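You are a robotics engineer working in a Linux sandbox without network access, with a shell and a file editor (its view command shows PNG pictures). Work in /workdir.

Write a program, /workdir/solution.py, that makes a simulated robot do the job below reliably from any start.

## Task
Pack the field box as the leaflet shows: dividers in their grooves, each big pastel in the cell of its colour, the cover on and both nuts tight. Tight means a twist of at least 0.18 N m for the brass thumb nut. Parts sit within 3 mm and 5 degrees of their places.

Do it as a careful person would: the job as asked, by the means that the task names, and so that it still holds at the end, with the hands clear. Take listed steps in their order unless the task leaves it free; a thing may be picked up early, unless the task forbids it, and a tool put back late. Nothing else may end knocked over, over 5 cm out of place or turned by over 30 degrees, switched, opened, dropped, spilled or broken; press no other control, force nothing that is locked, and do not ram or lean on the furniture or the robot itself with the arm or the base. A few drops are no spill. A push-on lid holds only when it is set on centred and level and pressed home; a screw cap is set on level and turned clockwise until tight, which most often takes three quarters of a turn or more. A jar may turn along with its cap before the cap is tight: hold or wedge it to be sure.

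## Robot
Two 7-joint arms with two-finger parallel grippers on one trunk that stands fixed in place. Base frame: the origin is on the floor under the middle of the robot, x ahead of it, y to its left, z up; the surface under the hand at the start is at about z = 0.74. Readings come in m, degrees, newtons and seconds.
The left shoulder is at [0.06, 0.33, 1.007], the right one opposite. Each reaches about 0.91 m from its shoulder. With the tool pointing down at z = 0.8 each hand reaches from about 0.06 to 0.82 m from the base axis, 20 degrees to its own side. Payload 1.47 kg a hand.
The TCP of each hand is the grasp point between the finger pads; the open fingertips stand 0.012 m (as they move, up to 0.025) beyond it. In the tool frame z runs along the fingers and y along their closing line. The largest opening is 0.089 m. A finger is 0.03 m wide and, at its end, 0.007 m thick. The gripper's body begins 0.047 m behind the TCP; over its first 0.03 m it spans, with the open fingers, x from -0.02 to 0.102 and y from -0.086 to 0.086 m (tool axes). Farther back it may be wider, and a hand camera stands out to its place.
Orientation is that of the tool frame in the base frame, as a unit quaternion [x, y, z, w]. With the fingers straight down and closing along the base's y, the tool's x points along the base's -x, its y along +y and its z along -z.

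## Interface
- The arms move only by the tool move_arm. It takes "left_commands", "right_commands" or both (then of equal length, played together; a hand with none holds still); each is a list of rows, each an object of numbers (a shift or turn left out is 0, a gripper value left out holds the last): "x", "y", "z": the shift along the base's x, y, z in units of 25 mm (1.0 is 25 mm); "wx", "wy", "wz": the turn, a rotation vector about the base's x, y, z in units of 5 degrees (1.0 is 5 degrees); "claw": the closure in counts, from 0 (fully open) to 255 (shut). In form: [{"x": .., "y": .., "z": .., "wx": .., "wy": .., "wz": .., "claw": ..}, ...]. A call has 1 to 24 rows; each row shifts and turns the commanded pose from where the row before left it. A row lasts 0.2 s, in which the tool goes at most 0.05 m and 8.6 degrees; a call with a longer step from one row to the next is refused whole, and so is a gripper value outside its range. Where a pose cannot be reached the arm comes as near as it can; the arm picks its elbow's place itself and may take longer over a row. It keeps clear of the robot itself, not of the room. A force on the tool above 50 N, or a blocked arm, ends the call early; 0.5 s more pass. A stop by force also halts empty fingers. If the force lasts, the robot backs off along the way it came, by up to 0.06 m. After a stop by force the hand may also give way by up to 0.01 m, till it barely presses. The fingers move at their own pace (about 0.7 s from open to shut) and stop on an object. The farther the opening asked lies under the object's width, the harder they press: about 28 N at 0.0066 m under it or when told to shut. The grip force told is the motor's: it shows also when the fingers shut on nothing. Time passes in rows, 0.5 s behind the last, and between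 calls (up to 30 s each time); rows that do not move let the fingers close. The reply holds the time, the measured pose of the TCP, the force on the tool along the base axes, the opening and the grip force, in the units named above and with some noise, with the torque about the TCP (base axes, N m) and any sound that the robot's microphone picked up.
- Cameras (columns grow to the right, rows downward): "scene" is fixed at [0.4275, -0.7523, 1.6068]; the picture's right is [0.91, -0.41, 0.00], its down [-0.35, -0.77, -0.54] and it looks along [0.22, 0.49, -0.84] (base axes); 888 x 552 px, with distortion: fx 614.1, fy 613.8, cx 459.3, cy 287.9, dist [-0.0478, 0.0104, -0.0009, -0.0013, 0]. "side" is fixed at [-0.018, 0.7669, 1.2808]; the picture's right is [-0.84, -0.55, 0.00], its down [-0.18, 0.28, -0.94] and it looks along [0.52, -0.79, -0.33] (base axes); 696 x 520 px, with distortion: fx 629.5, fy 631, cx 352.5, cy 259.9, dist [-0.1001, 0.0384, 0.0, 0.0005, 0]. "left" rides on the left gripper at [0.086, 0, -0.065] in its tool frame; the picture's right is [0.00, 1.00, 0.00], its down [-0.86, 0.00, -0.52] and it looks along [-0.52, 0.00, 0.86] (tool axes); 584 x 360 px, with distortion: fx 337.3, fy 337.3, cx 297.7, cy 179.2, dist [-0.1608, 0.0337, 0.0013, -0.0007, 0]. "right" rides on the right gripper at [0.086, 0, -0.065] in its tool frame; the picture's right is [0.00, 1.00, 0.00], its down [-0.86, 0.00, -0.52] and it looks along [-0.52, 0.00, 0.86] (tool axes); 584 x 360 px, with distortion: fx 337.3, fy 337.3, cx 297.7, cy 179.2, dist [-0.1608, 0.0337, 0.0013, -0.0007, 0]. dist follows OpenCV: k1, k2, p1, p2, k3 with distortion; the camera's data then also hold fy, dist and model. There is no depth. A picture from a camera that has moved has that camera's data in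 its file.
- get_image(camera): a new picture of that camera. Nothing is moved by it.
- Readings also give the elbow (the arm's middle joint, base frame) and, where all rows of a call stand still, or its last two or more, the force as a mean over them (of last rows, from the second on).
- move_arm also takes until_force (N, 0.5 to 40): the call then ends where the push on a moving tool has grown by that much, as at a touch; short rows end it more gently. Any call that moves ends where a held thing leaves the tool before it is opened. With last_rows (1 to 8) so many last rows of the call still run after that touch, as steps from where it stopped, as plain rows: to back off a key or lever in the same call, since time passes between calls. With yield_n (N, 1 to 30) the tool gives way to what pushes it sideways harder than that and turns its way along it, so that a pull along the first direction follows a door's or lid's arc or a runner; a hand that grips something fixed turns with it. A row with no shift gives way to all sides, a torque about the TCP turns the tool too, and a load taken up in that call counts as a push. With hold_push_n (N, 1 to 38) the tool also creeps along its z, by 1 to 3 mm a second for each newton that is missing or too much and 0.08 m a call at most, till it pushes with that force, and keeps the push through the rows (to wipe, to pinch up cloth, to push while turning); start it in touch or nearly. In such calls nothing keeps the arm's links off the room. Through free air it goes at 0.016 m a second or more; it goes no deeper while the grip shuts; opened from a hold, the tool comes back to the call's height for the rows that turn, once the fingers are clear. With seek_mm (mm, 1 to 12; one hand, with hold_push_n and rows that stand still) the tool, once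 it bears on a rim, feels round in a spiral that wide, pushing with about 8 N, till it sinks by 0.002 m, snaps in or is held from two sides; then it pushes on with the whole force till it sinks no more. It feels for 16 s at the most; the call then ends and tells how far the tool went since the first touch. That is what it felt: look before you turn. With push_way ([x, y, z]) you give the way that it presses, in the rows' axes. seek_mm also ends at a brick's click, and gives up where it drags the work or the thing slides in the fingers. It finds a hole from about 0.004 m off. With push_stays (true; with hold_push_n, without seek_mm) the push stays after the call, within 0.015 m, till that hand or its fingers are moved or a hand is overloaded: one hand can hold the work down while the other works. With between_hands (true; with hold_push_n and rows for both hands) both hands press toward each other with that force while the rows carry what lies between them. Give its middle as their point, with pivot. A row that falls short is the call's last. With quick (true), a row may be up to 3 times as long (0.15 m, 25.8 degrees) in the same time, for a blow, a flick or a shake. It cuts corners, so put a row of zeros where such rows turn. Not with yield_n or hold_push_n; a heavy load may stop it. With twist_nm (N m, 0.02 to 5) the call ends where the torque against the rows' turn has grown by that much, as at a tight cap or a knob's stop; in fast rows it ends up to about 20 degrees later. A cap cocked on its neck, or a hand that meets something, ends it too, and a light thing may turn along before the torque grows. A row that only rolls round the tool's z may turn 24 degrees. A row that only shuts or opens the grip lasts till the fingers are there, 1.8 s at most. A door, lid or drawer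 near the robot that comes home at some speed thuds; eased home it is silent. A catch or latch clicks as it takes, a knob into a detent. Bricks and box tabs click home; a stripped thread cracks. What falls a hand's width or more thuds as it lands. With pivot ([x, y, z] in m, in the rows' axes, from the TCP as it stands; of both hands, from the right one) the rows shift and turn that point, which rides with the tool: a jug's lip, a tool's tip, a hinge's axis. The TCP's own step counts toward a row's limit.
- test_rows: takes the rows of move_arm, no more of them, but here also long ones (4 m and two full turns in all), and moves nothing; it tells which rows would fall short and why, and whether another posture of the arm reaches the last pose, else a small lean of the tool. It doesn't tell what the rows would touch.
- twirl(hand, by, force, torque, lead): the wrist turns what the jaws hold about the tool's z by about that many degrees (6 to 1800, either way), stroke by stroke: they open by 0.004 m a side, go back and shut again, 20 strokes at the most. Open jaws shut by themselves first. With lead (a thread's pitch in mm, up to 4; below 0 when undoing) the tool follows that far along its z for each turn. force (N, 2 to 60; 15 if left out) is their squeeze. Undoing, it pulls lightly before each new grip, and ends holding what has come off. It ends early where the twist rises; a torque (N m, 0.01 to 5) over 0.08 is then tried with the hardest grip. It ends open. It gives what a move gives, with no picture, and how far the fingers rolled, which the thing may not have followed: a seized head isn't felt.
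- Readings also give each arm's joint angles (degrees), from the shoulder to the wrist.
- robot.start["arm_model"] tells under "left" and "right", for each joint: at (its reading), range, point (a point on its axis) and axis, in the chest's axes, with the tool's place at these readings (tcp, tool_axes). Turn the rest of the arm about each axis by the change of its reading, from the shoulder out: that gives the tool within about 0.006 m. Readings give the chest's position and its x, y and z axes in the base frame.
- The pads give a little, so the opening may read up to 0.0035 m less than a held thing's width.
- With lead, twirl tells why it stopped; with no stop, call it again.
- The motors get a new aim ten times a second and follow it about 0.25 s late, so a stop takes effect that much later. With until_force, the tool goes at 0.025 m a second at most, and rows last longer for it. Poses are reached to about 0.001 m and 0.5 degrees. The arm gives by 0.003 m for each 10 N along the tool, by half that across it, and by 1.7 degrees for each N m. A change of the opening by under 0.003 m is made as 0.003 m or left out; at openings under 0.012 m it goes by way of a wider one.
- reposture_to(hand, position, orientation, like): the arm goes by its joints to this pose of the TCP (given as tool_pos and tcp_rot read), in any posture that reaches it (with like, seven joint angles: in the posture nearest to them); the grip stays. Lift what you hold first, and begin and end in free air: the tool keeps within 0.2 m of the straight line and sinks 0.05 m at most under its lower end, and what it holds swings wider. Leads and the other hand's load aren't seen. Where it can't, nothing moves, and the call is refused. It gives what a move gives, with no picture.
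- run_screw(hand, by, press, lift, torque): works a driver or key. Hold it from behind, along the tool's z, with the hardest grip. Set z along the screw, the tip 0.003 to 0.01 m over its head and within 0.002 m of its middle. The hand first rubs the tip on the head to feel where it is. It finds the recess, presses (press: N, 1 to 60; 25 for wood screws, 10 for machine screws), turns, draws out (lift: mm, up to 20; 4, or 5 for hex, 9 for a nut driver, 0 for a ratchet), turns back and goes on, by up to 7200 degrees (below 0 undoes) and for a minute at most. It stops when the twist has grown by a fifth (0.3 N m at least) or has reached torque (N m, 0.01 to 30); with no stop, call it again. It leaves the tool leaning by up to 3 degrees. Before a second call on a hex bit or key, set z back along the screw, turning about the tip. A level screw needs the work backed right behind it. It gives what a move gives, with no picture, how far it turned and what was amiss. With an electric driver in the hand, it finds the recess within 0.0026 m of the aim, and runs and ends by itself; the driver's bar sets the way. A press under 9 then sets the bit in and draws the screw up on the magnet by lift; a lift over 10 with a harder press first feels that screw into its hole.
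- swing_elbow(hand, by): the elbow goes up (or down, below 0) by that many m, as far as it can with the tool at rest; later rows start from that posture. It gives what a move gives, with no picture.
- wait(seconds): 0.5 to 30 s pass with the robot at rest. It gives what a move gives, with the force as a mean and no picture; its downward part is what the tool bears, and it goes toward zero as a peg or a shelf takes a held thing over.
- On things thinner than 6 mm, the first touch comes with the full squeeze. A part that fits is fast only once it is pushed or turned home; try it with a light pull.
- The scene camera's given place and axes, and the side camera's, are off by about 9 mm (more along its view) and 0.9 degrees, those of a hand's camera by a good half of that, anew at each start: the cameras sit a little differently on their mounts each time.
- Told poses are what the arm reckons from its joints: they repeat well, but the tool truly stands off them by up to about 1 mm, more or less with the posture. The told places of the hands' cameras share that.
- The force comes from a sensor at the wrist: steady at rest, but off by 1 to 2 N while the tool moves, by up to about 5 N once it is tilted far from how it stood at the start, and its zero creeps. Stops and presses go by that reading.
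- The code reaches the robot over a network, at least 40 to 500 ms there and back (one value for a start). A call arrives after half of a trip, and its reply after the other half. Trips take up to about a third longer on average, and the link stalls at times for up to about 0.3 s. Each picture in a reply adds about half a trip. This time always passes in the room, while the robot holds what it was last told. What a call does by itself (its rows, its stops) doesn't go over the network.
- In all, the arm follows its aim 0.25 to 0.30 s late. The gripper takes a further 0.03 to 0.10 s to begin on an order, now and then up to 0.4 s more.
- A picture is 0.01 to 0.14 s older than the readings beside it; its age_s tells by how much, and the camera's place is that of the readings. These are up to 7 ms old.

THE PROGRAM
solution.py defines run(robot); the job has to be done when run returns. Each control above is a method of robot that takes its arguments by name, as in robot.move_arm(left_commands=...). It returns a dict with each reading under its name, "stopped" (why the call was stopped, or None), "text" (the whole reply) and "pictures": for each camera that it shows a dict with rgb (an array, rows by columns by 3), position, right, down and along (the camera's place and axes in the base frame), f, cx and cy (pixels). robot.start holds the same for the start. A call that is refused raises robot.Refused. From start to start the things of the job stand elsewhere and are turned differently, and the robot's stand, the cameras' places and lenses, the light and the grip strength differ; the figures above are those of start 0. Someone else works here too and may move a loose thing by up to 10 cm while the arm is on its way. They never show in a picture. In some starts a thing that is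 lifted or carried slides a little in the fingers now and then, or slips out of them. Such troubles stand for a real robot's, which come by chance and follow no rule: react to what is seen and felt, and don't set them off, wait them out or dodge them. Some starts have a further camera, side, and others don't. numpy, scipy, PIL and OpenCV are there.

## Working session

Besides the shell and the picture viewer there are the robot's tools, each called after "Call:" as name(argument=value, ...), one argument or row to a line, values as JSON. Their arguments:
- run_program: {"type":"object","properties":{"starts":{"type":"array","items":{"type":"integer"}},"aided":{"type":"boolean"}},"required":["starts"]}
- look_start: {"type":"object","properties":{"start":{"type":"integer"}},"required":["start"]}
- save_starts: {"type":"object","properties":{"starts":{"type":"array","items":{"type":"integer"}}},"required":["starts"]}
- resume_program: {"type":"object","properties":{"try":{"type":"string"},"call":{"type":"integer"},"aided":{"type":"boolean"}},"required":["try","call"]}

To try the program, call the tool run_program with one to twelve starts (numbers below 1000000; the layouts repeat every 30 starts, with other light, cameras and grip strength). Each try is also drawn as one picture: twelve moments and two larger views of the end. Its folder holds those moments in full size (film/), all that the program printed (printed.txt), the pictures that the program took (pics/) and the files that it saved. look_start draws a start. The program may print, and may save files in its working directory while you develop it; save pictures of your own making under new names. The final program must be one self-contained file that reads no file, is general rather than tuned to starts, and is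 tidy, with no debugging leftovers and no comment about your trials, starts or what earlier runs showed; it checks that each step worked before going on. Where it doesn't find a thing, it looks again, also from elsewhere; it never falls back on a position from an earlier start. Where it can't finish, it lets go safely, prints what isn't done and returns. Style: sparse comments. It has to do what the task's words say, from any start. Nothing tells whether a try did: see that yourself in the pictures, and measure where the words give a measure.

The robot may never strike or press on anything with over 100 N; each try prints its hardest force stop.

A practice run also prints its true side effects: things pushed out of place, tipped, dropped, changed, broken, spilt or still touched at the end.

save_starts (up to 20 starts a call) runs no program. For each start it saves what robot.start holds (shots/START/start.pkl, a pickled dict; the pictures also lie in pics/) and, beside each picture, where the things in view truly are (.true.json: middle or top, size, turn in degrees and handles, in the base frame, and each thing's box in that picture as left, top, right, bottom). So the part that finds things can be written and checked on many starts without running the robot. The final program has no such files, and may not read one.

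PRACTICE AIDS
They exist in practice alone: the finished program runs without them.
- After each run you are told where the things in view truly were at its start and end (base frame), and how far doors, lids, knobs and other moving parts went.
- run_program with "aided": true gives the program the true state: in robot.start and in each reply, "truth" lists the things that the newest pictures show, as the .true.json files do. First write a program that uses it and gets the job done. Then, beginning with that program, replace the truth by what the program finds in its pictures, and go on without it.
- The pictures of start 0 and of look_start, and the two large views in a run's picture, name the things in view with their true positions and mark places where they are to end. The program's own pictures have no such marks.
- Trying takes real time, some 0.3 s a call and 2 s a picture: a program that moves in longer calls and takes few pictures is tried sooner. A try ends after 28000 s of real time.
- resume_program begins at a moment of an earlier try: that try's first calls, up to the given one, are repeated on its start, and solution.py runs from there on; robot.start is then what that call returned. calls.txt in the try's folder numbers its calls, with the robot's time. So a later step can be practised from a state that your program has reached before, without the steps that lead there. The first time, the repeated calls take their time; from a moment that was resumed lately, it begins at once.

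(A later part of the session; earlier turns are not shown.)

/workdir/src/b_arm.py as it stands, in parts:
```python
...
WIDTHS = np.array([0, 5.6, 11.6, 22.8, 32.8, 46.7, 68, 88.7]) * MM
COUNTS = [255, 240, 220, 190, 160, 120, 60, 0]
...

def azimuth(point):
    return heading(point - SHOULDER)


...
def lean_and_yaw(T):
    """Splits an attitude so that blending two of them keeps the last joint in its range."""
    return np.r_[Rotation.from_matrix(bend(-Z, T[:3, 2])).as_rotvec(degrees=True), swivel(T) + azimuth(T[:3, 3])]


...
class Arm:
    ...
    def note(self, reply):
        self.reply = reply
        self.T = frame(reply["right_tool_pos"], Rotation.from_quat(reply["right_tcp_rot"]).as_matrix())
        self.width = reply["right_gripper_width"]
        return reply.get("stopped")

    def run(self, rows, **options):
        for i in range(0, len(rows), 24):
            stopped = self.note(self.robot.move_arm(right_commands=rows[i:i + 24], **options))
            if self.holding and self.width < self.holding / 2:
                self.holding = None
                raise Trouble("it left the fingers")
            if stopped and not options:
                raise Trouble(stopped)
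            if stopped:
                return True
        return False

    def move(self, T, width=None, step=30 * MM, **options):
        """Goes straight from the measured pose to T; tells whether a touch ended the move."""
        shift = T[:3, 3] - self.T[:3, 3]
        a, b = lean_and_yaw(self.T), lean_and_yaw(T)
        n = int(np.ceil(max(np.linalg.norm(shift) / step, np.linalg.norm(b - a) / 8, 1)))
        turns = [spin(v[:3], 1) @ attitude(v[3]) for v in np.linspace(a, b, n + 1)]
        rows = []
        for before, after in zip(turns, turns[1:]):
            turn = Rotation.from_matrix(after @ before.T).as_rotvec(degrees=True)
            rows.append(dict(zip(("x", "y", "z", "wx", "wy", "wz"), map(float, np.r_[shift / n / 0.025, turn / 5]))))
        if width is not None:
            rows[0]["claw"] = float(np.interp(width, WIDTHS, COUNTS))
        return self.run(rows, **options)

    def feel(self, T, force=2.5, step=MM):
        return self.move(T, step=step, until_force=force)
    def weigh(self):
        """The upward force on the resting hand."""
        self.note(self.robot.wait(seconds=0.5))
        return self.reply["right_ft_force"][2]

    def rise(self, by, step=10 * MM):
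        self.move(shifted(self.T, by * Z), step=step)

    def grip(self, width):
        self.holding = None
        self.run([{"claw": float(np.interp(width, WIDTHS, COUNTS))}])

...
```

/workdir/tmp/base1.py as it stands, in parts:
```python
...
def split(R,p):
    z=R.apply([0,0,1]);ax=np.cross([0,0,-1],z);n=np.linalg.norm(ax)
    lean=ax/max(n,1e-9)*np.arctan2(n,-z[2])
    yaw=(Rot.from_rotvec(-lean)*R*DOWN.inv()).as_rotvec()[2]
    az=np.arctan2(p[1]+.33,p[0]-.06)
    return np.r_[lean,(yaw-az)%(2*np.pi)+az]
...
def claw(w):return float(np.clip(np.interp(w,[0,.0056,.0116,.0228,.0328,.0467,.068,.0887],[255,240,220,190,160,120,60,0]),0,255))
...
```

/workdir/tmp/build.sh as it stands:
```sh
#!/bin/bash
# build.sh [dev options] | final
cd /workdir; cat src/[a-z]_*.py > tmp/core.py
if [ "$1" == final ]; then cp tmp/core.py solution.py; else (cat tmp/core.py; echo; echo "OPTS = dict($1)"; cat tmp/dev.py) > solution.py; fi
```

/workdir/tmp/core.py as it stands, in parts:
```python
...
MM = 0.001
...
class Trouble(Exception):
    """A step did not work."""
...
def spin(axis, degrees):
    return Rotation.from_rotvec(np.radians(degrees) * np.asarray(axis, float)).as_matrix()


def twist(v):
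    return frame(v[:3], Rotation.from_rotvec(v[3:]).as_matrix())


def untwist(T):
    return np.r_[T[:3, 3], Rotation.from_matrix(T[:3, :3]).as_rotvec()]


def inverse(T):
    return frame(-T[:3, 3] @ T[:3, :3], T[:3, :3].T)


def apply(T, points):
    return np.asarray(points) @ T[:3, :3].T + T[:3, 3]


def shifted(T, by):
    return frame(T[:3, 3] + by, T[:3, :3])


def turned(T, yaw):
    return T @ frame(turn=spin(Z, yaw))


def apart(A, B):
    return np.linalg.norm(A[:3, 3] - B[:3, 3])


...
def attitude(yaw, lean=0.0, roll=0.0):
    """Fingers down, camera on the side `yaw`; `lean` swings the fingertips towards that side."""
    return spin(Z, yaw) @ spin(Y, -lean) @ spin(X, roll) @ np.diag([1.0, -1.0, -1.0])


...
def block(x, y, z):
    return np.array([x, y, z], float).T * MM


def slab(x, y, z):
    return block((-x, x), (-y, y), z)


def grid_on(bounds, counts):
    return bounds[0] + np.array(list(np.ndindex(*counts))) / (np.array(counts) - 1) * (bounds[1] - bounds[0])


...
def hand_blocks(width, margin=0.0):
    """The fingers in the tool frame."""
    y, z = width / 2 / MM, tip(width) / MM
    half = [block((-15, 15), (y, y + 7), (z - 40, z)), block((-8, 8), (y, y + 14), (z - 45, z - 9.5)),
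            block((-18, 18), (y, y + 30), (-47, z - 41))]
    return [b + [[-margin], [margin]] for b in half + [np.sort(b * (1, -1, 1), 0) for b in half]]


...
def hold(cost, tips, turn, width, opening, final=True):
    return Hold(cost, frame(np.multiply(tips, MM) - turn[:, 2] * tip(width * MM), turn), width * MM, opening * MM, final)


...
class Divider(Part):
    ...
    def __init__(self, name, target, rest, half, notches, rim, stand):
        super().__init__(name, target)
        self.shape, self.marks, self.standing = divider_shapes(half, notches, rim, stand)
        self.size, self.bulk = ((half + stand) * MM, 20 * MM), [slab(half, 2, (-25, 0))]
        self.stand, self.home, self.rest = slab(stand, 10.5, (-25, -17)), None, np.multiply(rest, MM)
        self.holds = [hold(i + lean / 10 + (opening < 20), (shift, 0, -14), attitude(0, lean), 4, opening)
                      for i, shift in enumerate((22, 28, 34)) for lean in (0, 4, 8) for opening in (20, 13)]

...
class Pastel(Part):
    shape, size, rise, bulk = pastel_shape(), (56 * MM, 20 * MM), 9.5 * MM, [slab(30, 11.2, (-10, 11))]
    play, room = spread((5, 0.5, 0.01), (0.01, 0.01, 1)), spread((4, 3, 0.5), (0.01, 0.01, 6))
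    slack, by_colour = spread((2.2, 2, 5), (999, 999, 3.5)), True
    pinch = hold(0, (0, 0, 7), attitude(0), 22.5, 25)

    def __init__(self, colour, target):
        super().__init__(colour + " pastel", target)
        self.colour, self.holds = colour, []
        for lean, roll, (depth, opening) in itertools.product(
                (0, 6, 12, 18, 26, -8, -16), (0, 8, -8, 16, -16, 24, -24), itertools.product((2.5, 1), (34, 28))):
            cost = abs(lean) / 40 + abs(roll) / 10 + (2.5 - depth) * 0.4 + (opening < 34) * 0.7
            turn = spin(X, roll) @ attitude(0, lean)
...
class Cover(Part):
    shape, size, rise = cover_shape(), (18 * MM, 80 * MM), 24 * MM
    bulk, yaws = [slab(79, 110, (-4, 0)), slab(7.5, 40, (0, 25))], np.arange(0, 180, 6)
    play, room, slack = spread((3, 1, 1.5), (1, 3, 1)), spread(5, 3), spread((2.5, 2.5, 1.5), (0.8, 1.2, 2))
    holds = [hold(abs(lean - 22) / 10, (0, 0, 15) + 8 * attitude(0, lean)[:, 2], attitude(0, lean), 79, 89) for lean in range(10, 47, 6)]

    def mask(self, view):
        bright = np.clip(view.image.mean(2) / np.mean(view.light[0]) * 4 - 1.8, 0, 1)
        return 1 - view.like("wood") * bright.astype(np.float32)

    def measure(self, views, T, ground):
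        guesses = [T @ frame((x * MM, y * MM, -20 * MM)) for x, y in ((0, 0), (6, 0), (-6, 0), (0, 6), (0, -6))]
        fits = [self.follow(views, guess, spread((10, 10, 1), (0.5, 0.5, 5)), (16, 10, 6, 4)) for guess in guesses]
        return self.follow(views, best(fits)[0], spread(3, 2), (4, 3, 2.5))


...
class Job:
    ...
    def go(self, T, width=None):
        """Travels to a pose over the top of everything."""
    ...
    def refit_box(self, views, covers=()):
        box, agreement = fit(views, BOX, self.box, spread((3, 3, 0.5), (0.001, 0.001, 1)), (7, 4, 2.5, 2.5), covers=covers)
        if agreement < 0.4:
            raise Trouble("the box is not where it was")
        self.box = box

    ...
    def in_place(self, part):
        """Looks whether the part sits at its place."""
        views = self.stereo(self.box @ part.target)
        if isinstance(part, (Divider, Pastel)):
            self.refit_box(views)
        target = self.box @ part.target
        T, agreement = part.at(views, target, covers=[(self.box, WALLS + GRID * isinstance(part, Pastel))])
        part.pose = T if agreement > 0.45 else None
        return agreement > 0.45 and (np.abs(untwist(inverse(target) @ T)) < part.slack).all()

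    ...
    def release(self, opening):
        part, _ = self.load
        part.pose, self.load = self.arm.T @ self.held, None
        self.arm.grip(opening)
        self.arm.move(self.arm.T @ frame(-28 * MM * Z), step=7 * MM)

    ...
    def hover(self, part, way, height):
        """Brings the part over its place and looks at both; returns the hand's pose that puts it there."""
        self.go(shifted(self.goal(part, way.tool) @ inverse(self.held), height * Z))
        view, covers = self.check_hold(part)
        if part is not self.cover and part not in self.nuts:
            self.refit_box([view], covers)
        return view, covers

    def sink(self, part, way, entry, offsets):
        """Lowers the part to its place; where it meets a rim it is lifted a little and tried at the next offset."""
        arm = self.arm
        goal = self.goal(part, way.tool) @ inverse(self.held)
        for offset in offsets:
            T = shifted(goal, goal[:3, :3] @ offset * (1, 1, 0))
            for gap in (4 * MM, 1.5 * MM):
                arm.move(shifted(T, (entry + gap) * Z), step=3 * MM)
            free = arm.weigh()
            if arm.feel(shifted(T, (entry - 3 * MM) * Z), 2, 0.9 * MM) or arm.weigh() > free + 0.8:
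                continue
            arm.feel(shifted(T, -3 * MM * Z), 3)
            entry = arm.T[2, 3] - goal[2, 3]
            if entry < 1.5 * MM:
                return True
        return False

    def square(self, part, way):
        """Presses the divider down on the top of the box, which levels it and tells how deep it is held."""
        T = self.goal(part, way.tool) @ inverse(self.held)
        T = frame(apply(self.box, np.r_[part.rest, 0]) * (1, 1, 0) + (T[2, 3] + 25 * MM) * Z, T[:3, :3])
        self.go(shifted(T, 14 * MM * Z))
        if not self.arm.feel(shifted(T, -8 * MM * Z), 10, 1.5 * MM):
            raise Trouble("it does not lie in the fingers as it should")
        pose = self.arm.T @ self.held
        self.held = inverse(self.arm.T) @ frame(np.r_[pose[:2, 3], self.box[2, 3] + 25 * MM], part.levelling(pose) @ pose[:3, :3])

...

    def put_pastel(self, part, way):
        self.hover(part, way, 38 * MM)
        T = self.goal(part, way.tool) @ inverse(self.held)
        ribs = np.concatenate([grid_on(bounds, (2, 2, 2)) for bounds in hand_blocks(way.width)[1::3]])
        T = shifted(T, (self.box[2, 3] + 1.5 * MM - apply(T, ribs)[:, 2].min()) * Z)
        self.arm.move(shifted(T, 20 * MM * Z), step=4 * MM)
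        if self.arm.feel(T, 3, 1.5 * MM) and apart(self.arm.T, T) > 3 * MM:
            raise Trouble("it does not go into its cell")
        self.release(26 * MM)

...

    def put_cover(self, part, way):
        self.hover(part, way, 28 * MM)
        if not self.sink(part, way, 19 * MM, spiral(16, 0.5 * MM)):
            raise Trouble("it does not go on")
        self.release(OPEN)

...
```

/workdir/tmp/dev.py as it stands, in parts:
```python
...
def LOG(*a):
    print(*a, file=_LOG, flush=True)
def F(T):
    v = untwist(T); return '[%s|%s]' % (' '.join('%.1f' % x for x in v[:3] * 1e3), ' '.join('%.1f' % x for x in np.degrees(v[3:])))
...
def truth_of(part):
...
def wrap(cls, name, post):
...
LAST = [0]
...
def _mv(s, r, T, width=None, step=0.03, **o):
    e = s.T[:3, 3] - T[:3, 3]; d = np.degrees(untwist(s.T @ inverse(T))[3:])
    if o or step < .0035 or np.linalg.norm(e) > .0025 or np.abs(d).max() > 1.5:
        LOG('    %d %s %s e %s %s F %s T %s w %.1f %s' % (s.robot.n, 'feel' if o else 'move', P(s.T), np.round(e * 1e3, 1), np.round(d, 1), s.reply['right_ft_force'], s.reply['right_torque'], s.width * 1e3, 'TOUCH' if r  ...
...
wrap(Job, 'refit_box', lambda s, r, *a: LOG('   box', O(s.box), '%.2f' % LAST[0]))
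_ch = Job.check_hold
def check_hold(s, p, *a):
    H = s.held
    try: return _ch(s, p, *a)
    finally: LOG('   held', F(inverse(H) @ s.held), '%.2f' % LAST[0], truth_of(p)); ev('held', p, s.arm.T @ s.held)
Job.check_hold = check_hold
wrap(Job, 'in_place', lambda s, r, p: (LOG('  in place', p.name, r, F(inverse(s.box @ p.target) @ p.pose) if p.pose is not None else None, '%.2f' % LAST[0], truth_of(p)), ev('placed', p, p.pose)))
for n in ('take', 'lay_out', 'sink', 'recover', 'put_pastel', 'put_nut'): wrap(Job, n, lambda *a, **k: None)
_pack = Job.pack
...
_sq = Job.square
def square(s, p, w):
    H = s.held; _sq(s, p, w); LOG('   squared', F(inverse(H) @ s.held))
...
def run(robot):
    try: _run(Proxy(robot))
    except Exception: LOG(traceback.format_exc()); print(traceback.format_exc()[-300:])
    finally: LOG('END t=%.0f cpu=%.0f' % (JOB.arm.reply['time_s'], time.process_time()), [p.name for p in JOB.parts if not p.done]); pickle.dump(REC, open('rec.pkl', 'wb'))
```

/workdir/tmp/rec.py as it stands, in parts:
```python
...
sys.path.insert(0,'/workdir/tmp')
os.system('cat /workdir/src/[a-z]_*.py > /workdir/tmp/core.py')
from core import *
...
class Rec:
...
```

```bash
cd /workdir && cat > tmp/ed.py <<'EOF'
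def sub(path, old, new):
    s=open(path).read(); assert s.count(old)==1,(path,old,s.count(old)); open(path,'w').write(s.replace(old,new))
def between(path,a,b,new):
    s=open(path).read(); i=s.index(a); j=s.index(b,i+1) if b else len(s); open(path,'w').write(s[:i]+new+s[j:])
G,A,C,V,E,P,J=['/workdir/src/'+n+'.py' for n in 'a_geo b_arm c_shapes d_view e_site f_parts g_job'.split()]; D='/workdir/tmp/dev.py'
EOF
cd tmp && python - <<'EOF'
from ed import *
sub(A,'''        return self.run(rows, **options)

    def feel''','''        return self.run(rows + [{"x": 0.0}] * (step > 5 * MM), **options)

    def steer(self, T, points, tolerance):
        """Brings these points of the tool's frame over where T has them; joints that stick make it take a few tries."""
        for _ in range(10):
            if np.abs(apply(self.T, points) - apply(T, points))[:, :2].max() < tolerance:
                return
            self.move(self.T @ twist(0.6 * untwist(inverse(self.T) @ T)), step=3 * MM)

    def lower(self, height, force, step=MM):
        """Feels straight down to that height."""
        return self.feel(shifted(self.T, (height - self.T[2, 3]) * Z), force, step)

    def feel''')
between(J,'    def sink','    def square','''    def sink(self, part, way, entry, offsets):
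        """Lowers the part to its place; where it meets a rim it is lifted a little and tried at the next offset."""
        arm = self.arm
        goal = self.goal(part, way.tool) @ inverse(self.held)
        for offset in offsets:
            T = shifted(goal, goal[:3, :3] @ offset * (1, 1, 0) + (entry + 2 * MM) * Z)
            arm.move(T, step=3 * MM)
            arm.steer(T, apply(self.held, part.guides), 0.3 * MM)
            free = arm.weigh()
            if arm.lower(T[2, 3] - 5 * MM, 2, 0.9 * MM) or arm.weigh() > free + 0.8:
                arm.rise(4 * MM, 2 * MM)
                continue
            arm.lower(goal[2, 3] - 5 * MM, 3)
            entry = arm.T[2, 3] - goal[2, 3]
            if entry < 2 * MM:
                return True
        return False

''')
sub(J,'''        if not self.arm.feel(shifted(T, -8 * MM * Z), 10, 1.5 * MM):
            raise''','''        if not self.arm.lower(T[2, 3] - 18 * MM, 9, 2 * MM) or self.arm.T[2, 3] < T[2, 3] - 5 * MM:
            raise''')
sub(P,'''        self.stand, self.home''','''        self.guides = block((-half, half), (0, 0), (-25, -25))
        self.stand, self.home''')
sub(P,'''    bulk, yaws = [slab(79''','''    guides = block((0, 0), (-100, 100), (-4, -4))
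    bulk, yaws = [slab(79''')
sub(P,'''    pinch = hold(0, (0, 0, 7), attitude(0), 22.5, 25)''','''    pinches = [hold(0, (0, 0, 7), attitude(0, lean), 17, 25) for lean in (0, 6, 12, 18, 26)]''')
between(J,'    def put_pastel','    def put_cover','''    def in_cell(self, T, width):
        """The pose raised or lowered until the fingers' ribs just clear the dividers."""
        ribs = np.concatenate([grid_on(bounds, (2, 2, 2)) for bounds in hand_blocks(width)[1::3]])
        return shifted(T, (self.box[2, 3] + MM - apply(T, ribs)[:, 2].min()) * Z)

    def put_pastel(self, part, way):
        """The fingers don't reach the cell's floor, so it falls the last bit and is then pinched to the middle."""
        arm = self.arm
        self.hover(part, way, 38 * MM)
        T = self.in_cell(self.goal(part, way.tool) @ inverse(self.held), way.width)
        arm.move(shifted(T, 20 * MM * Z), step=4 * MM)
        if arm.feel(T, 3, 1.5 * MM) and apart(arm.T, T) > 3 * MM:
            raise Trouble("it does not go into its cell")
        for opening in (26 * MM, 14 * MM):
            arm.grip(opening)
            arm.weigh()
        self.release(25 * MM)

    def nudge(self, part):
        """Draws a pastel to the middle of its cell by its back, with the fingertips."""
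        arm = self.arm
        way = next(way for way in part.pinches if self.goal(part, way.tool) is not None or way is part.pinches[-1])
        T = self.in_cell(turned(self.box @ part.target, 0) @ way.tool, way.width)
        start = shifted(T, self.box[:3, 0] * (inverse(self.box @ part.target) @ part.pose)[0, 3])
        self.go(shifted(start, 12 * MM * Z), way.opening)
        for _ in range(4):
            early = arm.feel(start, 2.5) and arm.T[2, 3] > T[2, 3] + 1.5 * MM
            arm.grip(14 * MM)
            if not early:
                arm.move(shifted(arm.T, T[:3, 3] - start[:3, 3]), step=MM)
                break
            arm.grip(way.opening)
        arm.grip(way.opening)
        arm.rise(20 * MM, 5 * MM)

'''.replace("turned(self.box @ part.target, 0)","self.box @ part.target"))
sub(D,'''    H = s.held
    try: return _ch(s, p, *a)
    finally: LOG('   held', F(inverse(H) @ s.held), '%.2f' % LAST[0], truth_of(p))''','''    H = s.held
    try: return _ch(s, p, *a)
    finally: LOG('   held', F(inverse(H) @ s.held), '%.2f' % Q[0], truth_of(p))''')
sub(D,'''p.pose is not None else None, '%.2f' % LAST[0]''','''p.pose is not None else None, '%.2f' % Q[0]''')
sub(D,'''_ch = Job''','''Q = [0]
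for c in (Part, Divider, Pastel, Cover, Nut):
    for n in ('in_hand', 'at'):
        if n in c.__dict__: wrap(c, n, lambda s, r, *a, **k: Q.__setitem__(0, r[1]))
def _st(s, r, T, points, tol): LOG('    %d steered' % s.robot.n, np.round((apply(s.T, points) - apply(T, points))[:, :2].ravel() * 1e3, 1))
wrap(Arm, 'steer', _st)
_ch = Job''')
sub(D,"if o or step < .0035 or","if o or")
sub(D,"for n in ('take', 'lay_out', 'sink', 'recover', 'put_pastel', 'put_nut')","for n in ('take', 'lay_out', 'sink', 'recover', 'put_pastel', 'put_nut', 'put_cover', 'put_divider', 'hover')")
EOF
cd ..; bash tmp/build.sh "no_nuts=1,state='012_start1/state_152'"
```

```text
(no output)
```

Call:
resume_program(
  try="012_start1",
  call=152,
  aided=true,
)

```text
start 1: the program ran to its end; ended at 371 s after 49 calls; force stops 0; side effects: none; picture: runs/014_start1/film.png
truly, at the start (base frame, m): long divider middle [0.598, -0.2, 0.763], turned -90.0 degrees; short divider middle [0.613, 0.06, 0.763], turned -90.0 degrees; short divider middle [0.555, 0.06, 0.763], turned -90.0 degrees; short divider middle [0.568, -0.46, 0.763], turned -90.0 degrees; big yellow pastel middle [0.519, -0.53, 0.761], turned -41.0 degrees; big orange pastel middle [0.768, -0.541, 0.761], turned 0.0 degrees; big red pastel middle [0.668, -0.37, 0.761], turned 0.0 degrees; big brown pastel middle [0.768, -0.427, 0.761], turned 0.0 degrees; big green pastel middle [0.524, -0.412, 0.761], turned 75.0 degrees; big teal pastel middle [0.768, -0.37, 0.761], turned 0.0 degrees; big blue pastel middle [0.768, -0.484, 0.761], turned 0.0 degrees; big purple pastel middle [0.626, -0.432, 0.761], turned 69.0 degrees; field box cover middle [0.741, 0.055, 0.767], turned -90.0 degrees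; brass thumb nut middle [0.482, -0.227, 0.747], turned 104.0 degrees; brass thumb nut middle [0.498, -0.055, 0.747], turned 49.0 degrees
truly, at the end (base frame, m): long divider middle [0.731, -0.2, 0.771], turned 90.0 degrees; short divider middle [0.731, -0.155, 0.771], turned 180.0 degrees; short divider middle [0.731, -0.244, 0.771], turned -180.0 degrees; short divider middle [0.732, -0.2, 0.771], turned 0.0 degrees; big yellow pastel middle [0.519, -0.53, 0.761], turned -41.0 degrees; big orange pastel middle [0.768, -0.541, 0.761], turned 0.0 degrees; big red pastel middle [0.668, -0.37, 0.761], turned 0.0 degrees; big brown pastel middle [0.768, -0.427, 0.761], turned 0.0 degrees; big green pastel middle [0.768, -0.135, 0.769], turned -1.0 degrees; big teal pastel middle [0.769, -0.178, 0.77], turned 0.0 degrees; big blue pastel middle [0.768, -0.484, 0.761], turned 0.0 degrees; big purple pastel middle [0.626, -0.432, 0.761], turned 69.0 degrees; field box cover middle [0.741, 0.055, 0.767], turned -90.0 degrees; brass thumb nut middle [0.482, -0.227, 0.747], turned 104.0 degrees; brass thumb nut middle [0.498, -0.055, 0.747], turned 49.0 degrees; walnut field box middle [0.731, -0.2, 0.777], turned -90.0 degrees
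teal pastel: stopped in row 1 (right hand): the held thing left the tool; the commanded pose is now the measured one
x": 0.0}] * (step > 5 * MM), **options)
           ~~~~~~~~^^^^^^^^^^^^^^^^^^^^^^^^^^^^^^^^^^^^^^^^^^^^^^^^^^
  File "solution.py", line 146, in run
    raise Trouble(stopped)
<run_path>.Trouble: stopped in row 2 (right hand): the held thing left the tool; the commanded pose is now the measured one
```

```bash
cd /workdir; d=$(ls -d runs/* | tail -1); echo $d; grep -E "==|!!|STOP|HEARD|held|in place|squared|END|grip 14|steered|stud|located" $d/log.txt | cut -c1-170
```

```text
runs/014_start1
== green pastel call 152 t=294 real=344
  located green pastel (524.5 -411.6 760.7 y75.5 p0.0 t0.0)  ERR(0.5 0.4 -0.3 y0.5 tilt0)
   held [-0.6 -0.2 0.0|-0.0 -0.0 0.0] 0.44  ERR(-0.3 0.0 0.1 y0.0 tilt0)
    172 grip 14.0 -> 14.3 0.0
  in place green pastel True [0.8 -1.1 0.1|-0.0 0.0 -1.3] 0.66  OFF(1.0 -1.0 0.0 y-1) ERR(-0.3 0.1 -0.3 y-0.4 tilt30)
== teal pastel call 180 t=337 real=401
  located teal pastel (767.9 -369.6 760.6 y-0.7 p0.0 t0.0)  ERR(-0.1 0.4 -0.4 y-0.7 tilt0)
   held [1.8 0.0 -0.0|-0.0 -0.0 -0.1] 0.53  ERR(1.0 0.4 -0.3 y-0.0 tilt0)
      200 STOP stopped in row 1 (right hand): the held thing left the tool; the commanded pose is now the measured one
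  !! grip: stopped in row 1 (right hand): the held thing left the tool; the commanded pose is now the measured one
      201 STOP stopped in row 2 (right hand): the held thing left the tool; the commanded pose is now the measured one
  !! move: stopped in row 2 (right hand): the held thing left the tool; the commanded pose is now the measured one
<run_path>.Trouble: stopped in row 1 (right hand): the held thing left the tool; the commanded pose is now the measured one
<run_path>.Trouble: stopped in row 2 (right hand): the held thing left the tool; the commanded pose is now the measured one
END t=371 cpu=3 ['cover', 'teal pastel', 'blue pastel', 'purple pastel', 'yellow pastel', 'orange pastel', 'red pastel', 'brown pastel', 'nut', 'nut']
```

```bash
cd /workdir && sed -n '/== green/,$p' runs/014_start1/log.txt | grep -v "view\|File\|^    [a-z]*[.(]\|~" | cut -c1-170 | head -40; tail -8 runs/014_start1/calls.txt
```

```text
== green pastel call 152 t=294 real=344
  located green pastel (524.5 -411.6 760.7 y75.5 p0.0 t0.0)  ERR(0.5 0.4 -0.3 y0.5 tilt0)
  chose 0.15 [523.9 -413.9 783.3|5.8 -1.5 75.5] rel [-2.4 0.0 22.6|0.0 -6.0 0.0] (0.0225, 0.034, True) [ -32   -2   17  140   18   43 -104]
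    160 feel [524.2 -415.5 791.7|6.2 -1.4 75.5] e [ 0.5 -0.8  0.5] [0.4 0.1 0. ] F [-0.3, -0.1, -0.2] T [0.03, -0.05, 0.0] w 34.1  
    161 feel [523.7 -413.7 783.2|5.7 -1.5 75.4] e [-0.2  0.2 -0.1] [-0.1 -0.  -0. ] F [-0.3, 0.0, -0.1] T [0.01, -0.05, 0.0] w 34.1  
    162 grip 0.0 -> 22.3 25.6
   held [-0.6 -0.2 0.0|-0.0 -0.0 0.0] 0.44  ERR(-0.3 0.0 0.1 y0.0 tilt0)
   box (730.6 -199.7 784.4 y-0.0 p-0.0 t0.0) 0.89
    169 feel [765.6 -132.9 802.8|-0.4 -6.1 -0.3] e [0.6 0.5 1. ] [-0.3 -0.2 -0.3] F [0.2, -0.3, 0.5] T [0.02, 0.02, 0.0] w 22.3 TOUCH 
    170 grip 26.0 -> 25.1 0.1
    weigh 0.0 802.7
    172 grip 14.0 -> 14.3 0.0
    weigh 0.2 802.9
    174 grip 25.0 -> 24.8 0.1
   box (730.9 -199.8 784.1 y-0.0 p-0.0 t0.0) 0.86
  in place green pastel True [0.8 -1.1 0.1|-0.0 0.0 -1.3] 0.66  OFF(1.0 -1.0 0.0 y-1) ERR(-0.3 0.1 -0.3 y-0.4 tilt30)
== teal pastel call 180 t=337 real=401
  located teal pastel (767.9 -369.6 760.6 y-0.7 p0.0 t0.0)  ERR(-0.1 0.4 -0.4 y-0.7 tilt0)
  chose 0.15 [765.5 -369.6 783.2|-0.1 -6.0 -0.7] rel [-2.4 0.0 22.6|0.0 -6.0 0.0] (0.0225, 0.034, True) [ 1 43  2 76 -3 48  5]
    188 feel [765.2 -369.7 791.3|-0.0 -5.8 -0.6] e [ 0.5 -0.1  0.2] [0.  0.2 0.1] F [0.0, -0.1, 0.1] T [0.01, 0.0, 0.0] w 34.1  
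    189 feel [765.5 -369.8 782.9|-0.0 -6.1 -0.8] e [-0.  -0.2 -0.3] [ 0.  -0.1 -0.1] F [-0.1, -0.1, 0.0] T [0.01, -0.01, 0.0] w 34.1  
    190 grip 0.0 -> 22.3 26.1
   held [1.8 0.0 -0.0|-0.0 -0.0 -0.1] 0.53  ERR(1.0 0.4 -0.3 y-0.0 tilt0)
   box (730.8 -199.5 784.4 y-0.1 p-0.0 t0.0) 0.87
    197 feel [762.3 -177.3 801.9|0.3 -6.1 0.0] e [-0.2  0.3  0. ] [ 0.3 -0.  -0. ] F [0.1, 0.1, -0.1] T [0.0, 0.01, 0.0] w 22.3  
    198 grip 26.0 -> 25.7 0.1
    weigh 2.2 802.4
      200 STOP stopped in row 1 (right hand): the held thing left the tool; the commanded pose is now the measured one
  !! grip: stopped in row 1 (right hand): the held thing left the tool; the commanded pose is now the measured one
      201 STOP stopped in row 2 (right hand): the held thing left the tool; the commanded pose is now the measured one
  !! move: stopped in row 2 (right hand): the held thing left the tool; the commanded pose is now the measured one
Traceback (most recent call last):
<run_path>.Trouble: stopped in row 1 (right hand): the held thing left the tool; the commanded pose is now the measured one

During handling of the above exception, another exception occurred:

194 359.9 s move_arm
195 360.1 s get_image
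196 361.4 s move_arm
197 364.9 s move_arm
198 366.9 s move_arm
199 368.1 s wait
200 369.7 s move_arm
201 370.6 s move_arm
```

```bash
cd /workdir/tmp && python - <<'EOF'
from ed import *
between(A,'    def run(self','    def move(self','''    def run(self, plan, **options):
        """Plays the rows that `plan` gives for the present pose; tells whether a touch ended them."""
        for _ in range(8):
            rows = plan()
            stopped = self.note(self.robot.move_arm(right_commands=rows[:24], **options))
            lost = "left the tool" in (stopped or "")
            if self.holding and self.width < self.holding / 2:
                self.holding = None
                raise Trouble("it left the fingers")
            if stopped and not lost and options:
                return True
            if stopped and (self.holding or not lost):
                raise Trouble(stopped)
            if not stopped and len(rows) <= 24:
                return False
        raise Trouble("the arm does not get there")

''')
between(A,'    def move(self','    def steer','''    def rows(self, T, width, step):
        shift = T[:3, 3] - self.T[:3, 3]
        a, b = lean_and_yaw(self.T), lean_and_yaw(T)
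        n = int(np.ceil(max(np.linalg.norm(shift) / step, np.linalg.norm(b - a) / 8, 1)))
        turns = [spin(v[:3], 1) @ attitude(v[3]) for v in np.linspace(a, b, n + 1)]
        rows = []
        for before, after in zip(turns, turns[1:]):
            turn = Rotation.from_matrix(after @ before.T).as_rotvec(degrees=True)
            rows.append(dict(zip(("x", "y", "z", "wx", "wy", "wz"), map(float, np.r_[shift / n / 0.025, turn / 5]))))
        if width is not None:
            rows[0].update(claw(width))
        return rows + [{"x": 0.0}] * (step > 5 * MM)

    def move(self, T, width=None, step=30 * MM, **options):
        return self.run(lambda: self.rows(T, width, step), **options)

''')
sub(A,'''self.run([{"claw": float(np.interp(width, WIDTHS, COUNTS))}])''','''self.run(lambda: [claw(width)])''')
sub(A,'''def azimuth''','''def claw(width):
    return {"claw": float(np.interp(width, WIDTHS, COUNTS))}


def azimuth''')
sub(J,'''        if agreement < 0.4:
            raise Trouble("it does not lie''','''        if agreement < 0.25:
            raise Trouble("it does not lie''')
sub(J,"for opening in (26 * MM, 14 * MM):","for opening in (26 * MM, 12.5 * MM):")
sub(J,"arm.grip(14 * MM)\n","arm.grip(12.5 * MM)\n")
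EOF
cd ..; bash tmp/build.sh "no_nuts=1,state='012_start1/state_152'"
```

```text
(no output)
```

Call:
resume_program(
  try="012_start1",
  call=152,
  aided=true,
)

```text
start 1: the program ran to its end; ended at 882 s after 349 calls; force stops 0; side effects: none; picture: runs/015_start1/film.png
truly, at the start (base frame, m): long divider middle [0.598, -0.2, 0.763], turned -90.0 degrees; short divider middle [0.613, 0.06, 0.763], turned -90.0 degrees; short divider middle [0.555, 0.06, 0.763], turned -90.0 degrees; short divider middle [0.568, -0.46, 0.763], turned -90.0 degrees; big yellow pastel middle [0.519, -0.53, 0.761], turned -41.0 degrees; big orange pastel middle [0.768, -0.541, 0.761], turned 0.0 degrees; big red pastel middle [0.668, -0.37, 0.761], turned 0.0 degrees; big brown pastel middle [0.768, -0.427, 0.761], turned 0.0 degrees; big green pastel middle [0.524, -0.412, 0.761], turned 75.0 degrees; big teal pastel middle [0.768, -0.37, 0.761], turned 0.0 degrees; big blue pastel middle [0.768, -0.484, 0.761], turned 0.0 degrees; big purple pastel middle [0.626, -0.432, 0.761], turned 69.0 degrees; field box cover middle [0.741, 0.055, 0.767], turned -90.0 degrees; brass thumb nut middle [0.482, -0.227, 0.747], turned 104.0 degrees; brass thumb nut middle [0.498, -0.055, 0.747], turned 49.0 degrees
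truly, at the end (base frame, m): long divider middle [0.731, -0.201, 0.771], turned 90.0 degrees; short divider middle [0.731, -0.156, 0.771], turned -180.0 degrees; short divider middle [0.731, -0.245, 0.771], turned -180.0 degrees; short divider middle [0.73, -0.201, 0.771], turned 0.0 degrees; big yellow pastel middle [0.694, -0.135, 0.769], turned -1.0 degrees; big orange pastel middle [0.695, -0.18, 0.769], turned 0.0 degrees; big red pastel middle [0.693, -0.221, 0.769], turned 0.0 degrees; big brown pastel middle [0.695, -0.269, 0.77], turned 0.0 degrees; big green pastel middle [0.767, -0.137, 0.769], turned -2.0 degrees; big teal pastel middle [0.765, -0.179, 0.769], turned -2.0 degrees; big blue pastel middle [0.765, -0.224, 0.769], turned -1.0 degrees; big purple pastel middle [0.767, -0.267, 0.769], turned 0.0 degrees; field box cover middle [0.73, -0.202, 0.801], turned -90.0 degrees; brass thumb nut middle [0.482, -0.227, 0.747], turned 104.0 degrees; brass thumb nut middle [0.498, -0.055, 0.747], turned 49.0 degrees; walnut field box middle [0.731, -0.201, 0.777], turned -90.0 degrees
cover: it is not in sight
cover: it is not in sight
cover: it is not in sight
Not done: ['cover', 'nut', 'nut']
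```

```bash
cd /workdir; d=$(ls -d runs/* | tail -1); echo $d; grep -E "==|!!|STOP|HEARD|held|in place|squared|END|grip 12|steered|stud|located" $d/log.txt | cut -c1-170
```

```text
runs/015_start1
== green pastel call 152 t=294 real=0
  located green pastel (524.5 -411.6 760.7 y75.4 p0.0 t0.0)  ERR(0.5 0.4 -0.3 y0.4 tilt0)
   held [-0.7 -0.2 -0.0|-0.0 -0.0 0.2] 0.51  ERR(-0.8 0.1 0.7 y0.2 tilt0)
    172 grip 12.5 -> 13.6 1.6
  in place green pastel True [0.0 -1.6 0.3|0.0 0.0 -2.5] 0.57  OFF(0.0 -2.0 0.0 y-2) ERR(-0.1 0.3 0.3 y-0.5 tilt30)
== teal pastel call 180 t=337 real=50
  located teal pastel (767.6 -369.7 761.0 y-0.8 p0.0 t0.0)  ERR(-0.4 0.3 -0.0 y-0.8 tilt0)
   held [1.7 -0.1 -0.0|-0.0 -0.0 0.3] 0.40  ERR(1.2 0.6 0.4 y0.4 tilt2)
    200 grip 12.5 -> 12.7 0.1
  in place teal pastel True [0.2 -0.6 0.6|-0.0 0.0 -2.4] 0.51  OFF(-2.0 -1.0 0.0 y-2) ERR(2.0 0.1 0.3 y-0.6 tilt0)
== blue pastel call 208 t=378 real=96
  located blue pastel (768.0 -483.6 760.7 y0.6 p0.0 t0.0)  ERR(0.0 0.4 -0.3 y0.6 tilt0)
   held [0.4 -0.2 0.0|-0.0 0.0 -0.1] 0.58  ERR(1.0 -0.2 -0.3 y-0.1 tilt0)
    228 grip 12.5 -> 15.2 18.1
  in place blue pastel True [-2.2 -1.0 0.0|-0.0 -0.0 -1.4] 0.61  OFF(-2.0 -2.0 0.0 y-1) ERR(-0.4 0.8 -0.5 y-0.5 tilt27)
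== purple pastel call 236 t=423 real=148
  located purple pastel (626.6 -431.2 760.5 y69.4 p0.0 t0.0)  ERR(0.6 0.8 -0.5 y0.4 tilt0)
   held [-0.6 0.1 -0.0|0.0 -0.0 -0.1] 0.58  ERR(-0.0 0.0 -1.3 y-0.4 tilt0)
    256 grip 12.5 -> 12.7 0.1
  in place purple pastel True [0.9 -0.5 0.3|-0.0 0.0 0.1] 0.63  OFF(0.0 0.0 0.0 y0) ERR(0.7 -0.1 0.1 y-0.0 tilt0)
== yellow pastel call 264 t=464 real=194
  located yellow pastel (519.4 -530.2 760.2 y138.7 p-1.2 t1.2)  ERR(0.4 -0.2 -0.8 y-0.3 tilt0)
   held [0.2 0.1 -0.0|-0.0 -0.0 0.3] 0.64  ERR(0.1 0.3 -1.3 y0.4 tilt1)
    284 grip 12.5 -> 13.3 0.8
  in place yellow pastel True [-0.3 0.0 0.6|-0.0 0.0 -1.1] 0.61  OFF(-1.0 0.0 0.0 y-1) ERR(0.7 0.6 0.5 y-0.2 tilt0)
== orange pastel call 292 t=507 real=243
  located orange pastel (768.4 -540.4 760.8 y-0.2 p-0.0 t0.0)  ERR(0.4 0.6 -0.2 y-0.2 tilt0)
   held [0.9 -0.3 -0.0|-0.0 -0.0 -0.2] 0.67  ERR(0.6 0.4 -0.0 y-0.5 tilt0)
    312 grip 12.5 -> 13.3 0.1
  in place orange pastel True [-0.6 -1.5 -0.2|0.0 -0.0 -0.2] 0.72  OFF(0.0 -1.0 0.0 y0) ERR(-0.8 -0.2 -0.5 y-0.2 tilt0)
== red pastel call 320 t=552 real=292
  located red pastel (668.7 -369.5 760.7 y-0.3 p-0.0 t0.0)  ERR(0.7 0.5 -0.3 y-0.3 tilt0)
   held [1.4 -0.1 -0.0|0.0 0.0 0.1] 0.62  ERR(1.8 0.4 -0.4 y0.1 tilt0)
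    340 grip 12.5 -> 13.6 0.3
  in place red pastel True [-2.0 1.5 0.2|0.0 0.0 -0.8] 0.61  OFF(-2.0 2.0 0.0 y0) ERR(0.0 0.3 0.1 y-0.8 tilt0)
== brown pastel call 348 t=593 real=342
  located brown pastel (767.9 -426.7 760.9 y-0.1 p-0.0 t0.0)  ERR(-0.1 0.3 -0.1 y-0.1 tilt0)
   held [-0.2 0.2 0.0|-0.0 -0.0 -0.5] 0.56  ERR(0.2 0.5 -0.3 y-0.6 tilt1)
      368 STOP stopped in row 1 (right hand): the held thing left the tool; the commanded pose is now the measured one
    369 grip 12.5 -> 13.3 0.1
  in place brown pastel False [0.4 -8.6 0.7|-0.0 -0.0 -0.6] 0.67  OFF(0.0 -9.0 1.0 y0) ERR(0.4 0.7 -0.3 y-0.5 tilt75)
    381 grip 12.5 -> 12.4 0.5
    384 grip 12.5 -> 13.6 0.3
    387 grip 12.5 -> 13.3 0.0
    390 grip 12.5 -> 12.7 0.2
  in place brown pastel False [0.5 -2.4 0.4|-0.0 0.0 -0.5] 0.65  OFF(0.0 -3.0 1.0 y0) ERR(0.5 0.8 -0.6 y-0.5 tilt75)
    402 grip 12.5 -> 12.7 0.5
  in place brown pastel True [0.4 -1.6 0.1|-0.0 -0.0 -0.1] 0.57  OFF(0.0 -2.0 1.0 y0) ERR(0.3 0.7 -1.2 y0.0 tilt75)
== cover call 410 t=683 real=467
  located cover (740.6 55.4 756.1 y-0.0 p-0.4 t0.4)  ERR(-0.3 0.4 -0.4 y-0.0 tilt0)
   held [0.7 0.6 0.1|-0.4 0.6 0.1] 0.78  ERR(0.7 0.8 0.1 y0.0 tilt0)
    427 steered [-0.1  0.1  0.3  0.1]
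  in place cover False [-0.1 -0.9 1.9|-0.2 0.5 0.2] 0.77  OFF(-1.0 -1.0 12.5 y0) ERR(0.8 0.5 -0.4 y0.3 tilt0)
== cover call 438 t=725 real=520
  !! locate: it is not in sight
== cover call 461 t=780 real=586
  !! locate: it is not in sight
== cover call 480 t=830 real=646
  !! locate: it is not in sight
END t=882 cpu=70 ['cover', 'nut', 'nut']
```

```bash
cd /workdir; sed -n '/== cover call 410/,/in place/p' runs/015_start1/log.txt | cut -c1-170; sed -n '/== brown/,/== cover/p' runs/015_start1/log.txt | grep -v view | cut -c1-150; cd tmp; python - <<'EOF'
from rec import *
R=Rec('015_start1'); seen={}
for i in range(len(R.r['views'])):
    for t in R.r['views'][i]['truth'] or []: seen[t['name']]=t
for k,t in seen.items():
    if 'pastel' not in k or 'red' in k: print({a:b for a,b in t.items() if a not in ('box','pixels')})
EOF
```

```text
== cover call 410 t=683 real=467
      412 view 52
      414 view 53
  located cover (740.6 55.4 756.1 y-0.0 p-0.4 t0.4)  ERR(-0.3 0.4 -0.4 y-0.0 tilt0)
  chose 0.00 [737.9 55.4 778.2|-0.0 -21.6 -0.0] rel [-2.9 0.0 22.1|0.0 -22.0 0.0] (0.079, 0.089, True) [ 35  61   2  48 -13  49  43]
      417 view 54
    418 feel [734.6 55.7 785.2|0.3 -21.4 0.5] e [-0.3  0.3 -0.4] [0.1 0.2 0.5] F [0.3, -0.3, -0.2] T [0.04, 0.01, 0.03] w 88.3  
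    419 feel [738.0 55.3 778.1|0.1 -21.5 -0.1] e [ 0.1 -0.1 -0.1] [ 0.1  0.2 -0.1] F [0.5, -0.2, 0.0] T [0.03, 0.05, 0.02] w 88.3  
    420 grip 0.0 -> 80.0 25.7
      425 view 55
   held [0.7 0.6 0.1|-0.4 0.6 0.1] 0.78  ERR(0.7 0.8 0.1 y0.0 tilt0)
    427 steered [-0.1  0.1  0.3  0.1]
    weigh -1.6 831.0
    429 feel [727.2 -201.3 825.9|0.3 -22.7 -0.1] e [ 0.3 -0.2 -0.1] [0. 0. 0.] F [0.4, -0.2, -1.8] T [0.04, 0.04, 0.02] w 80.0  
    weigh -1.7 826.0
    431 feel [727.0 -201.3 811.8|0.3 -22.4 0.2] e [-0.2 -0.1  6.8] [-0.2  0.4  0.3] F [-0.1, -0.1, -0.2] T [0.18, -0.08, 0.05] w 80.0 TOUCH 
    432 grip 88.7 -> 88.7 0.2
      436 view 56
      438 view 57
  in place cover False [-0.1 -0.9 1.9|-0.2 0.5 0.2] 0.77  OFF(-1.0 -1.0 12.5 y0) ERR(0.8 0.5 -0.4 y0.3 tilt0)
== brown pastel call 348 t=593 real=342
  located brown pastel (767.9 -426.7 760.9 y-0.1 p-0.0 t0.0)  ERR(-0.1 0.3 -0.1 y-0.1 tilt0)
  chose 0.15 [765.5 -426.7 783.5|-0.0 -6.0 -0.1] rel [-2.4 0.0 22.6|0.0 -6.0 0.0] (0.0225, 0.034, True) [-7 43  7 77 -6 47  2]
    356 feel [764.8 -426.5 791.8|-0.0 -6.0 -0.5] e [0.1 0.2 0.3] [ 0.   0.  -0.3] F [0.1, -0.1, 0.1] T [0.01, 0.0, 0.01] w 34.4  
    357 feel [765.2 -426.4 783.1|0.1 -5.8 0.0] e [-0.3  0.3 -0.4] [0.1 0.2 0.1] F [-0.2, -0.1, 0.1] T [0.02, -0.04, 0.01] w 34.4  
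    358 grip 0.0 -> 22.3 25.7
   held [-0.2 0.2 0.0|-0.0 -0.0 -0.5] 0.56  ERR(0.2 0.5 -0.3 y-0.6 tilt1)
   box (730.7 -200.5 783.7 y-0.1 p-0.0 t0.0) 0.85
    365 feel [692.9 -266.4 802.4|-0.1 -5.8 0.3] e [0.7 0.3 1.3] [-0.1 -0.  -0.1] F [-0.6, -0.1, 1.6] T [-0.02, 0.02, -0.01] w 22.3  
    366 grip 26.0 -> 26.0 0.0
    weigh 2.4 802.3
      368 STOP stopped in row 1 (right hand): the held thing left the tool; the commanded pose is now the measured one
    369 grip 12.5 -> 13.3 0.1
    weigh 4.3 804.4
    371 grip 25.0 -> 24.8 0.1
    372 move [689.4 -268.8 830.2|-0.2 -5.7 0.3] e [-0.3 -0.8 -2.6] [0. 0. 0.] F [0.0, -0.2, -0.2] T [0.04, -0.02, 0.01] w 25.1  [ 0 35  7 91 -7 47  9]
   box (730.9 -200.7 784.4 y0.1 p-0.0 t0.0) 0.87
  in place brown pastel False [0.4 -8.6 0.7|-0.0 -0.0 -0.6] 0.67  OFF(0.0 -9.0 1.0 y0) ERR(0.4 0.7 -0.3 y-0.5 tilt75)
    380 feel [696.0 -266.6 804.5|0.2 -0.1 -0.0] e [0.6 0.1 3.2] [ 0.2 -0.1 -0.1] F [-0.1, 0.0, 0.5] T [0.01, -0.05, 0.01] w 24.5 TOUCH 
    381 grip 12.5 -> 12.4 0.5
    382 grip 25.0 -> 24.5 0.0
    383 feel [696.0 -266.3 802.8|0.2 -0.1 0.0] e [0.6 0.4 1.5] [ 0.2 -0.1 -0.1] F [0.0, 0.7, 0.5] T [0.04, -0.04, 0.02] w 24.5 TOUCH 
    384 grip 12.5 -> 13.6 0.3
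    385 grip 25.0 -> 23.9 0.0
    386 feel [696.1 -266.5 803.3|-0.1 0.5 0.0] e [0.7 0.2 2. ] [-0.1  0.5 -0.1] F [-0.1, 1.5, 0.3] T [0.07, -0.02, 0.02] w 23.9 TOUCH 
    387 grip 12.5 -> 13.3 0.0
    388 grip 25.0 -> 24.8 0.1
    389 feel [695.9 -266.3 803.2|-0.1 -0.1 -0.0] e [0.5 0.4 1.9] [-0.1 -0.1 -0.1] F [0.1, 1.4, 0.4] T [0.06, -0.04, 0.02] w 24.8 TOUCH 
    390 grip 12.5 -> 12.7 0.2
    391 grip 25.0 -> 24.5 0.1
    392 grip 25.0 -> 24.5 0.1
   box (731.0 -200.7 784.5 y0.1 p-0.0 t0.0) 0.84
  in place brown pastel False [0.5 -2.4 0.4|-0.0 0.0 -0.5] 0.65  OFF(0.0 -3.0 1.0 y0) ERR(0.5 0.8 -0.6 y-0.5 tilt75)
    401 feel [695.7 -266.3 802.8|0.0 0.0 0.1] e [0.2 0.5 1.5] [ 0. -0.  0.] F [-0.5, 0.2, 0.5] T [0.05, -0.03, 0.0] w 24.8 TOUCH 
    402 grip 12.5 -> 12.7 0.5
    404 grip 25.0 -> 24.8 0.0
   box (730.8 -200.6 784.2 y0.1 p-0.0 t0.0) 0.87
  in place brown pastel True [0.4 -1.6 0.1|-0.0 -0.0 -0.1] 0.57  OFF(0.0 -2.0 1.0 y0) ERR(0.3 0.7 -1.2 y0.0 tilt75)
== cover call 410 t=683 real=467
{'name': 'long divider', 'centre': [0.731, -0.201, 0.771], 'size': [0.178, 0.004, 0.025], 'yaw': 90.0, 'tilt': 0, 'foot_top_z': [0.759, 0.784]}
{'name': 'short divider', 'centre': [0.73, -0.201, 0.771], 'size': [0.146, 0.004, 0.025], 'yaw': 0.0, 'tilt': 0, 'foot_top_z': [0.759, 0.784]}
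{'name': 'big red pastel', 'centre': [0.693, -0.221, 0.769], 'size': [0.06, 0.022, 0.02], 'yaw': 0.0, 'tilt': 0, 'foot_top_z': [0.759, 0.779]}
{'name': 'field box cover', 'centre': [0.73, -0.202, 0.801], 'size': [0.22, 0.158, 0.032], 'yaw': -90.0, 'tilt': 0, 'foot_top_z': [0.785, 0.817]}
{'name': 'brass thumb nut', 'centre': [0.498, -0.055, 0.747], 'size': [0.026, 0.026, 0.015], 'yaw': 49.0, 'tilt': 0, 'foot_top_z': [0.74, 0.755]}
{'name': 'packing board', 'centre': [0.673, -0.2, 0.749], 'size': [0.76, 0.32, 0.019], 'yaw': -90.0, 'tilt': 0, 'foot_top_z': [0.74, 0.759]}
{'name': 'walnut field box', 'centre': [0.731, -0.201, 0.777], 'size': [0.22, 0.158, 0.053], 'yaw': -90.0, 'tilt': 0, 'foot_top_z': [0.751, 0.804]}
{'name': 'field box leaflet', 'centre': [0.95, -0.424, 0.873], 'size': [0.42, 0.193, 0.265], 'yaw': -89.0, 'tilt': 0, 'foot_top_z': [0.74, 1.005]}
{'name': 'blue painting t-shirt', 'centre': [0.953, -0.022, 0.784], 'corners': [[0.869, 0.078, 0.742], [0.89, -0.098, 0.801], [1.043, -0.093, 0.743], [1.018, 0.125, 0.747]], 'top_z': 0.884, 'own_corners': [[1.047, -0.014, 0.744], [0.943, -0.04, 0.742], [1.034, 0.107, 0.752], [1.022, -0.082, 0.741]], 'lies_open': 0.12, 'neck': [0.843, 0.01, 0.745]}
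```

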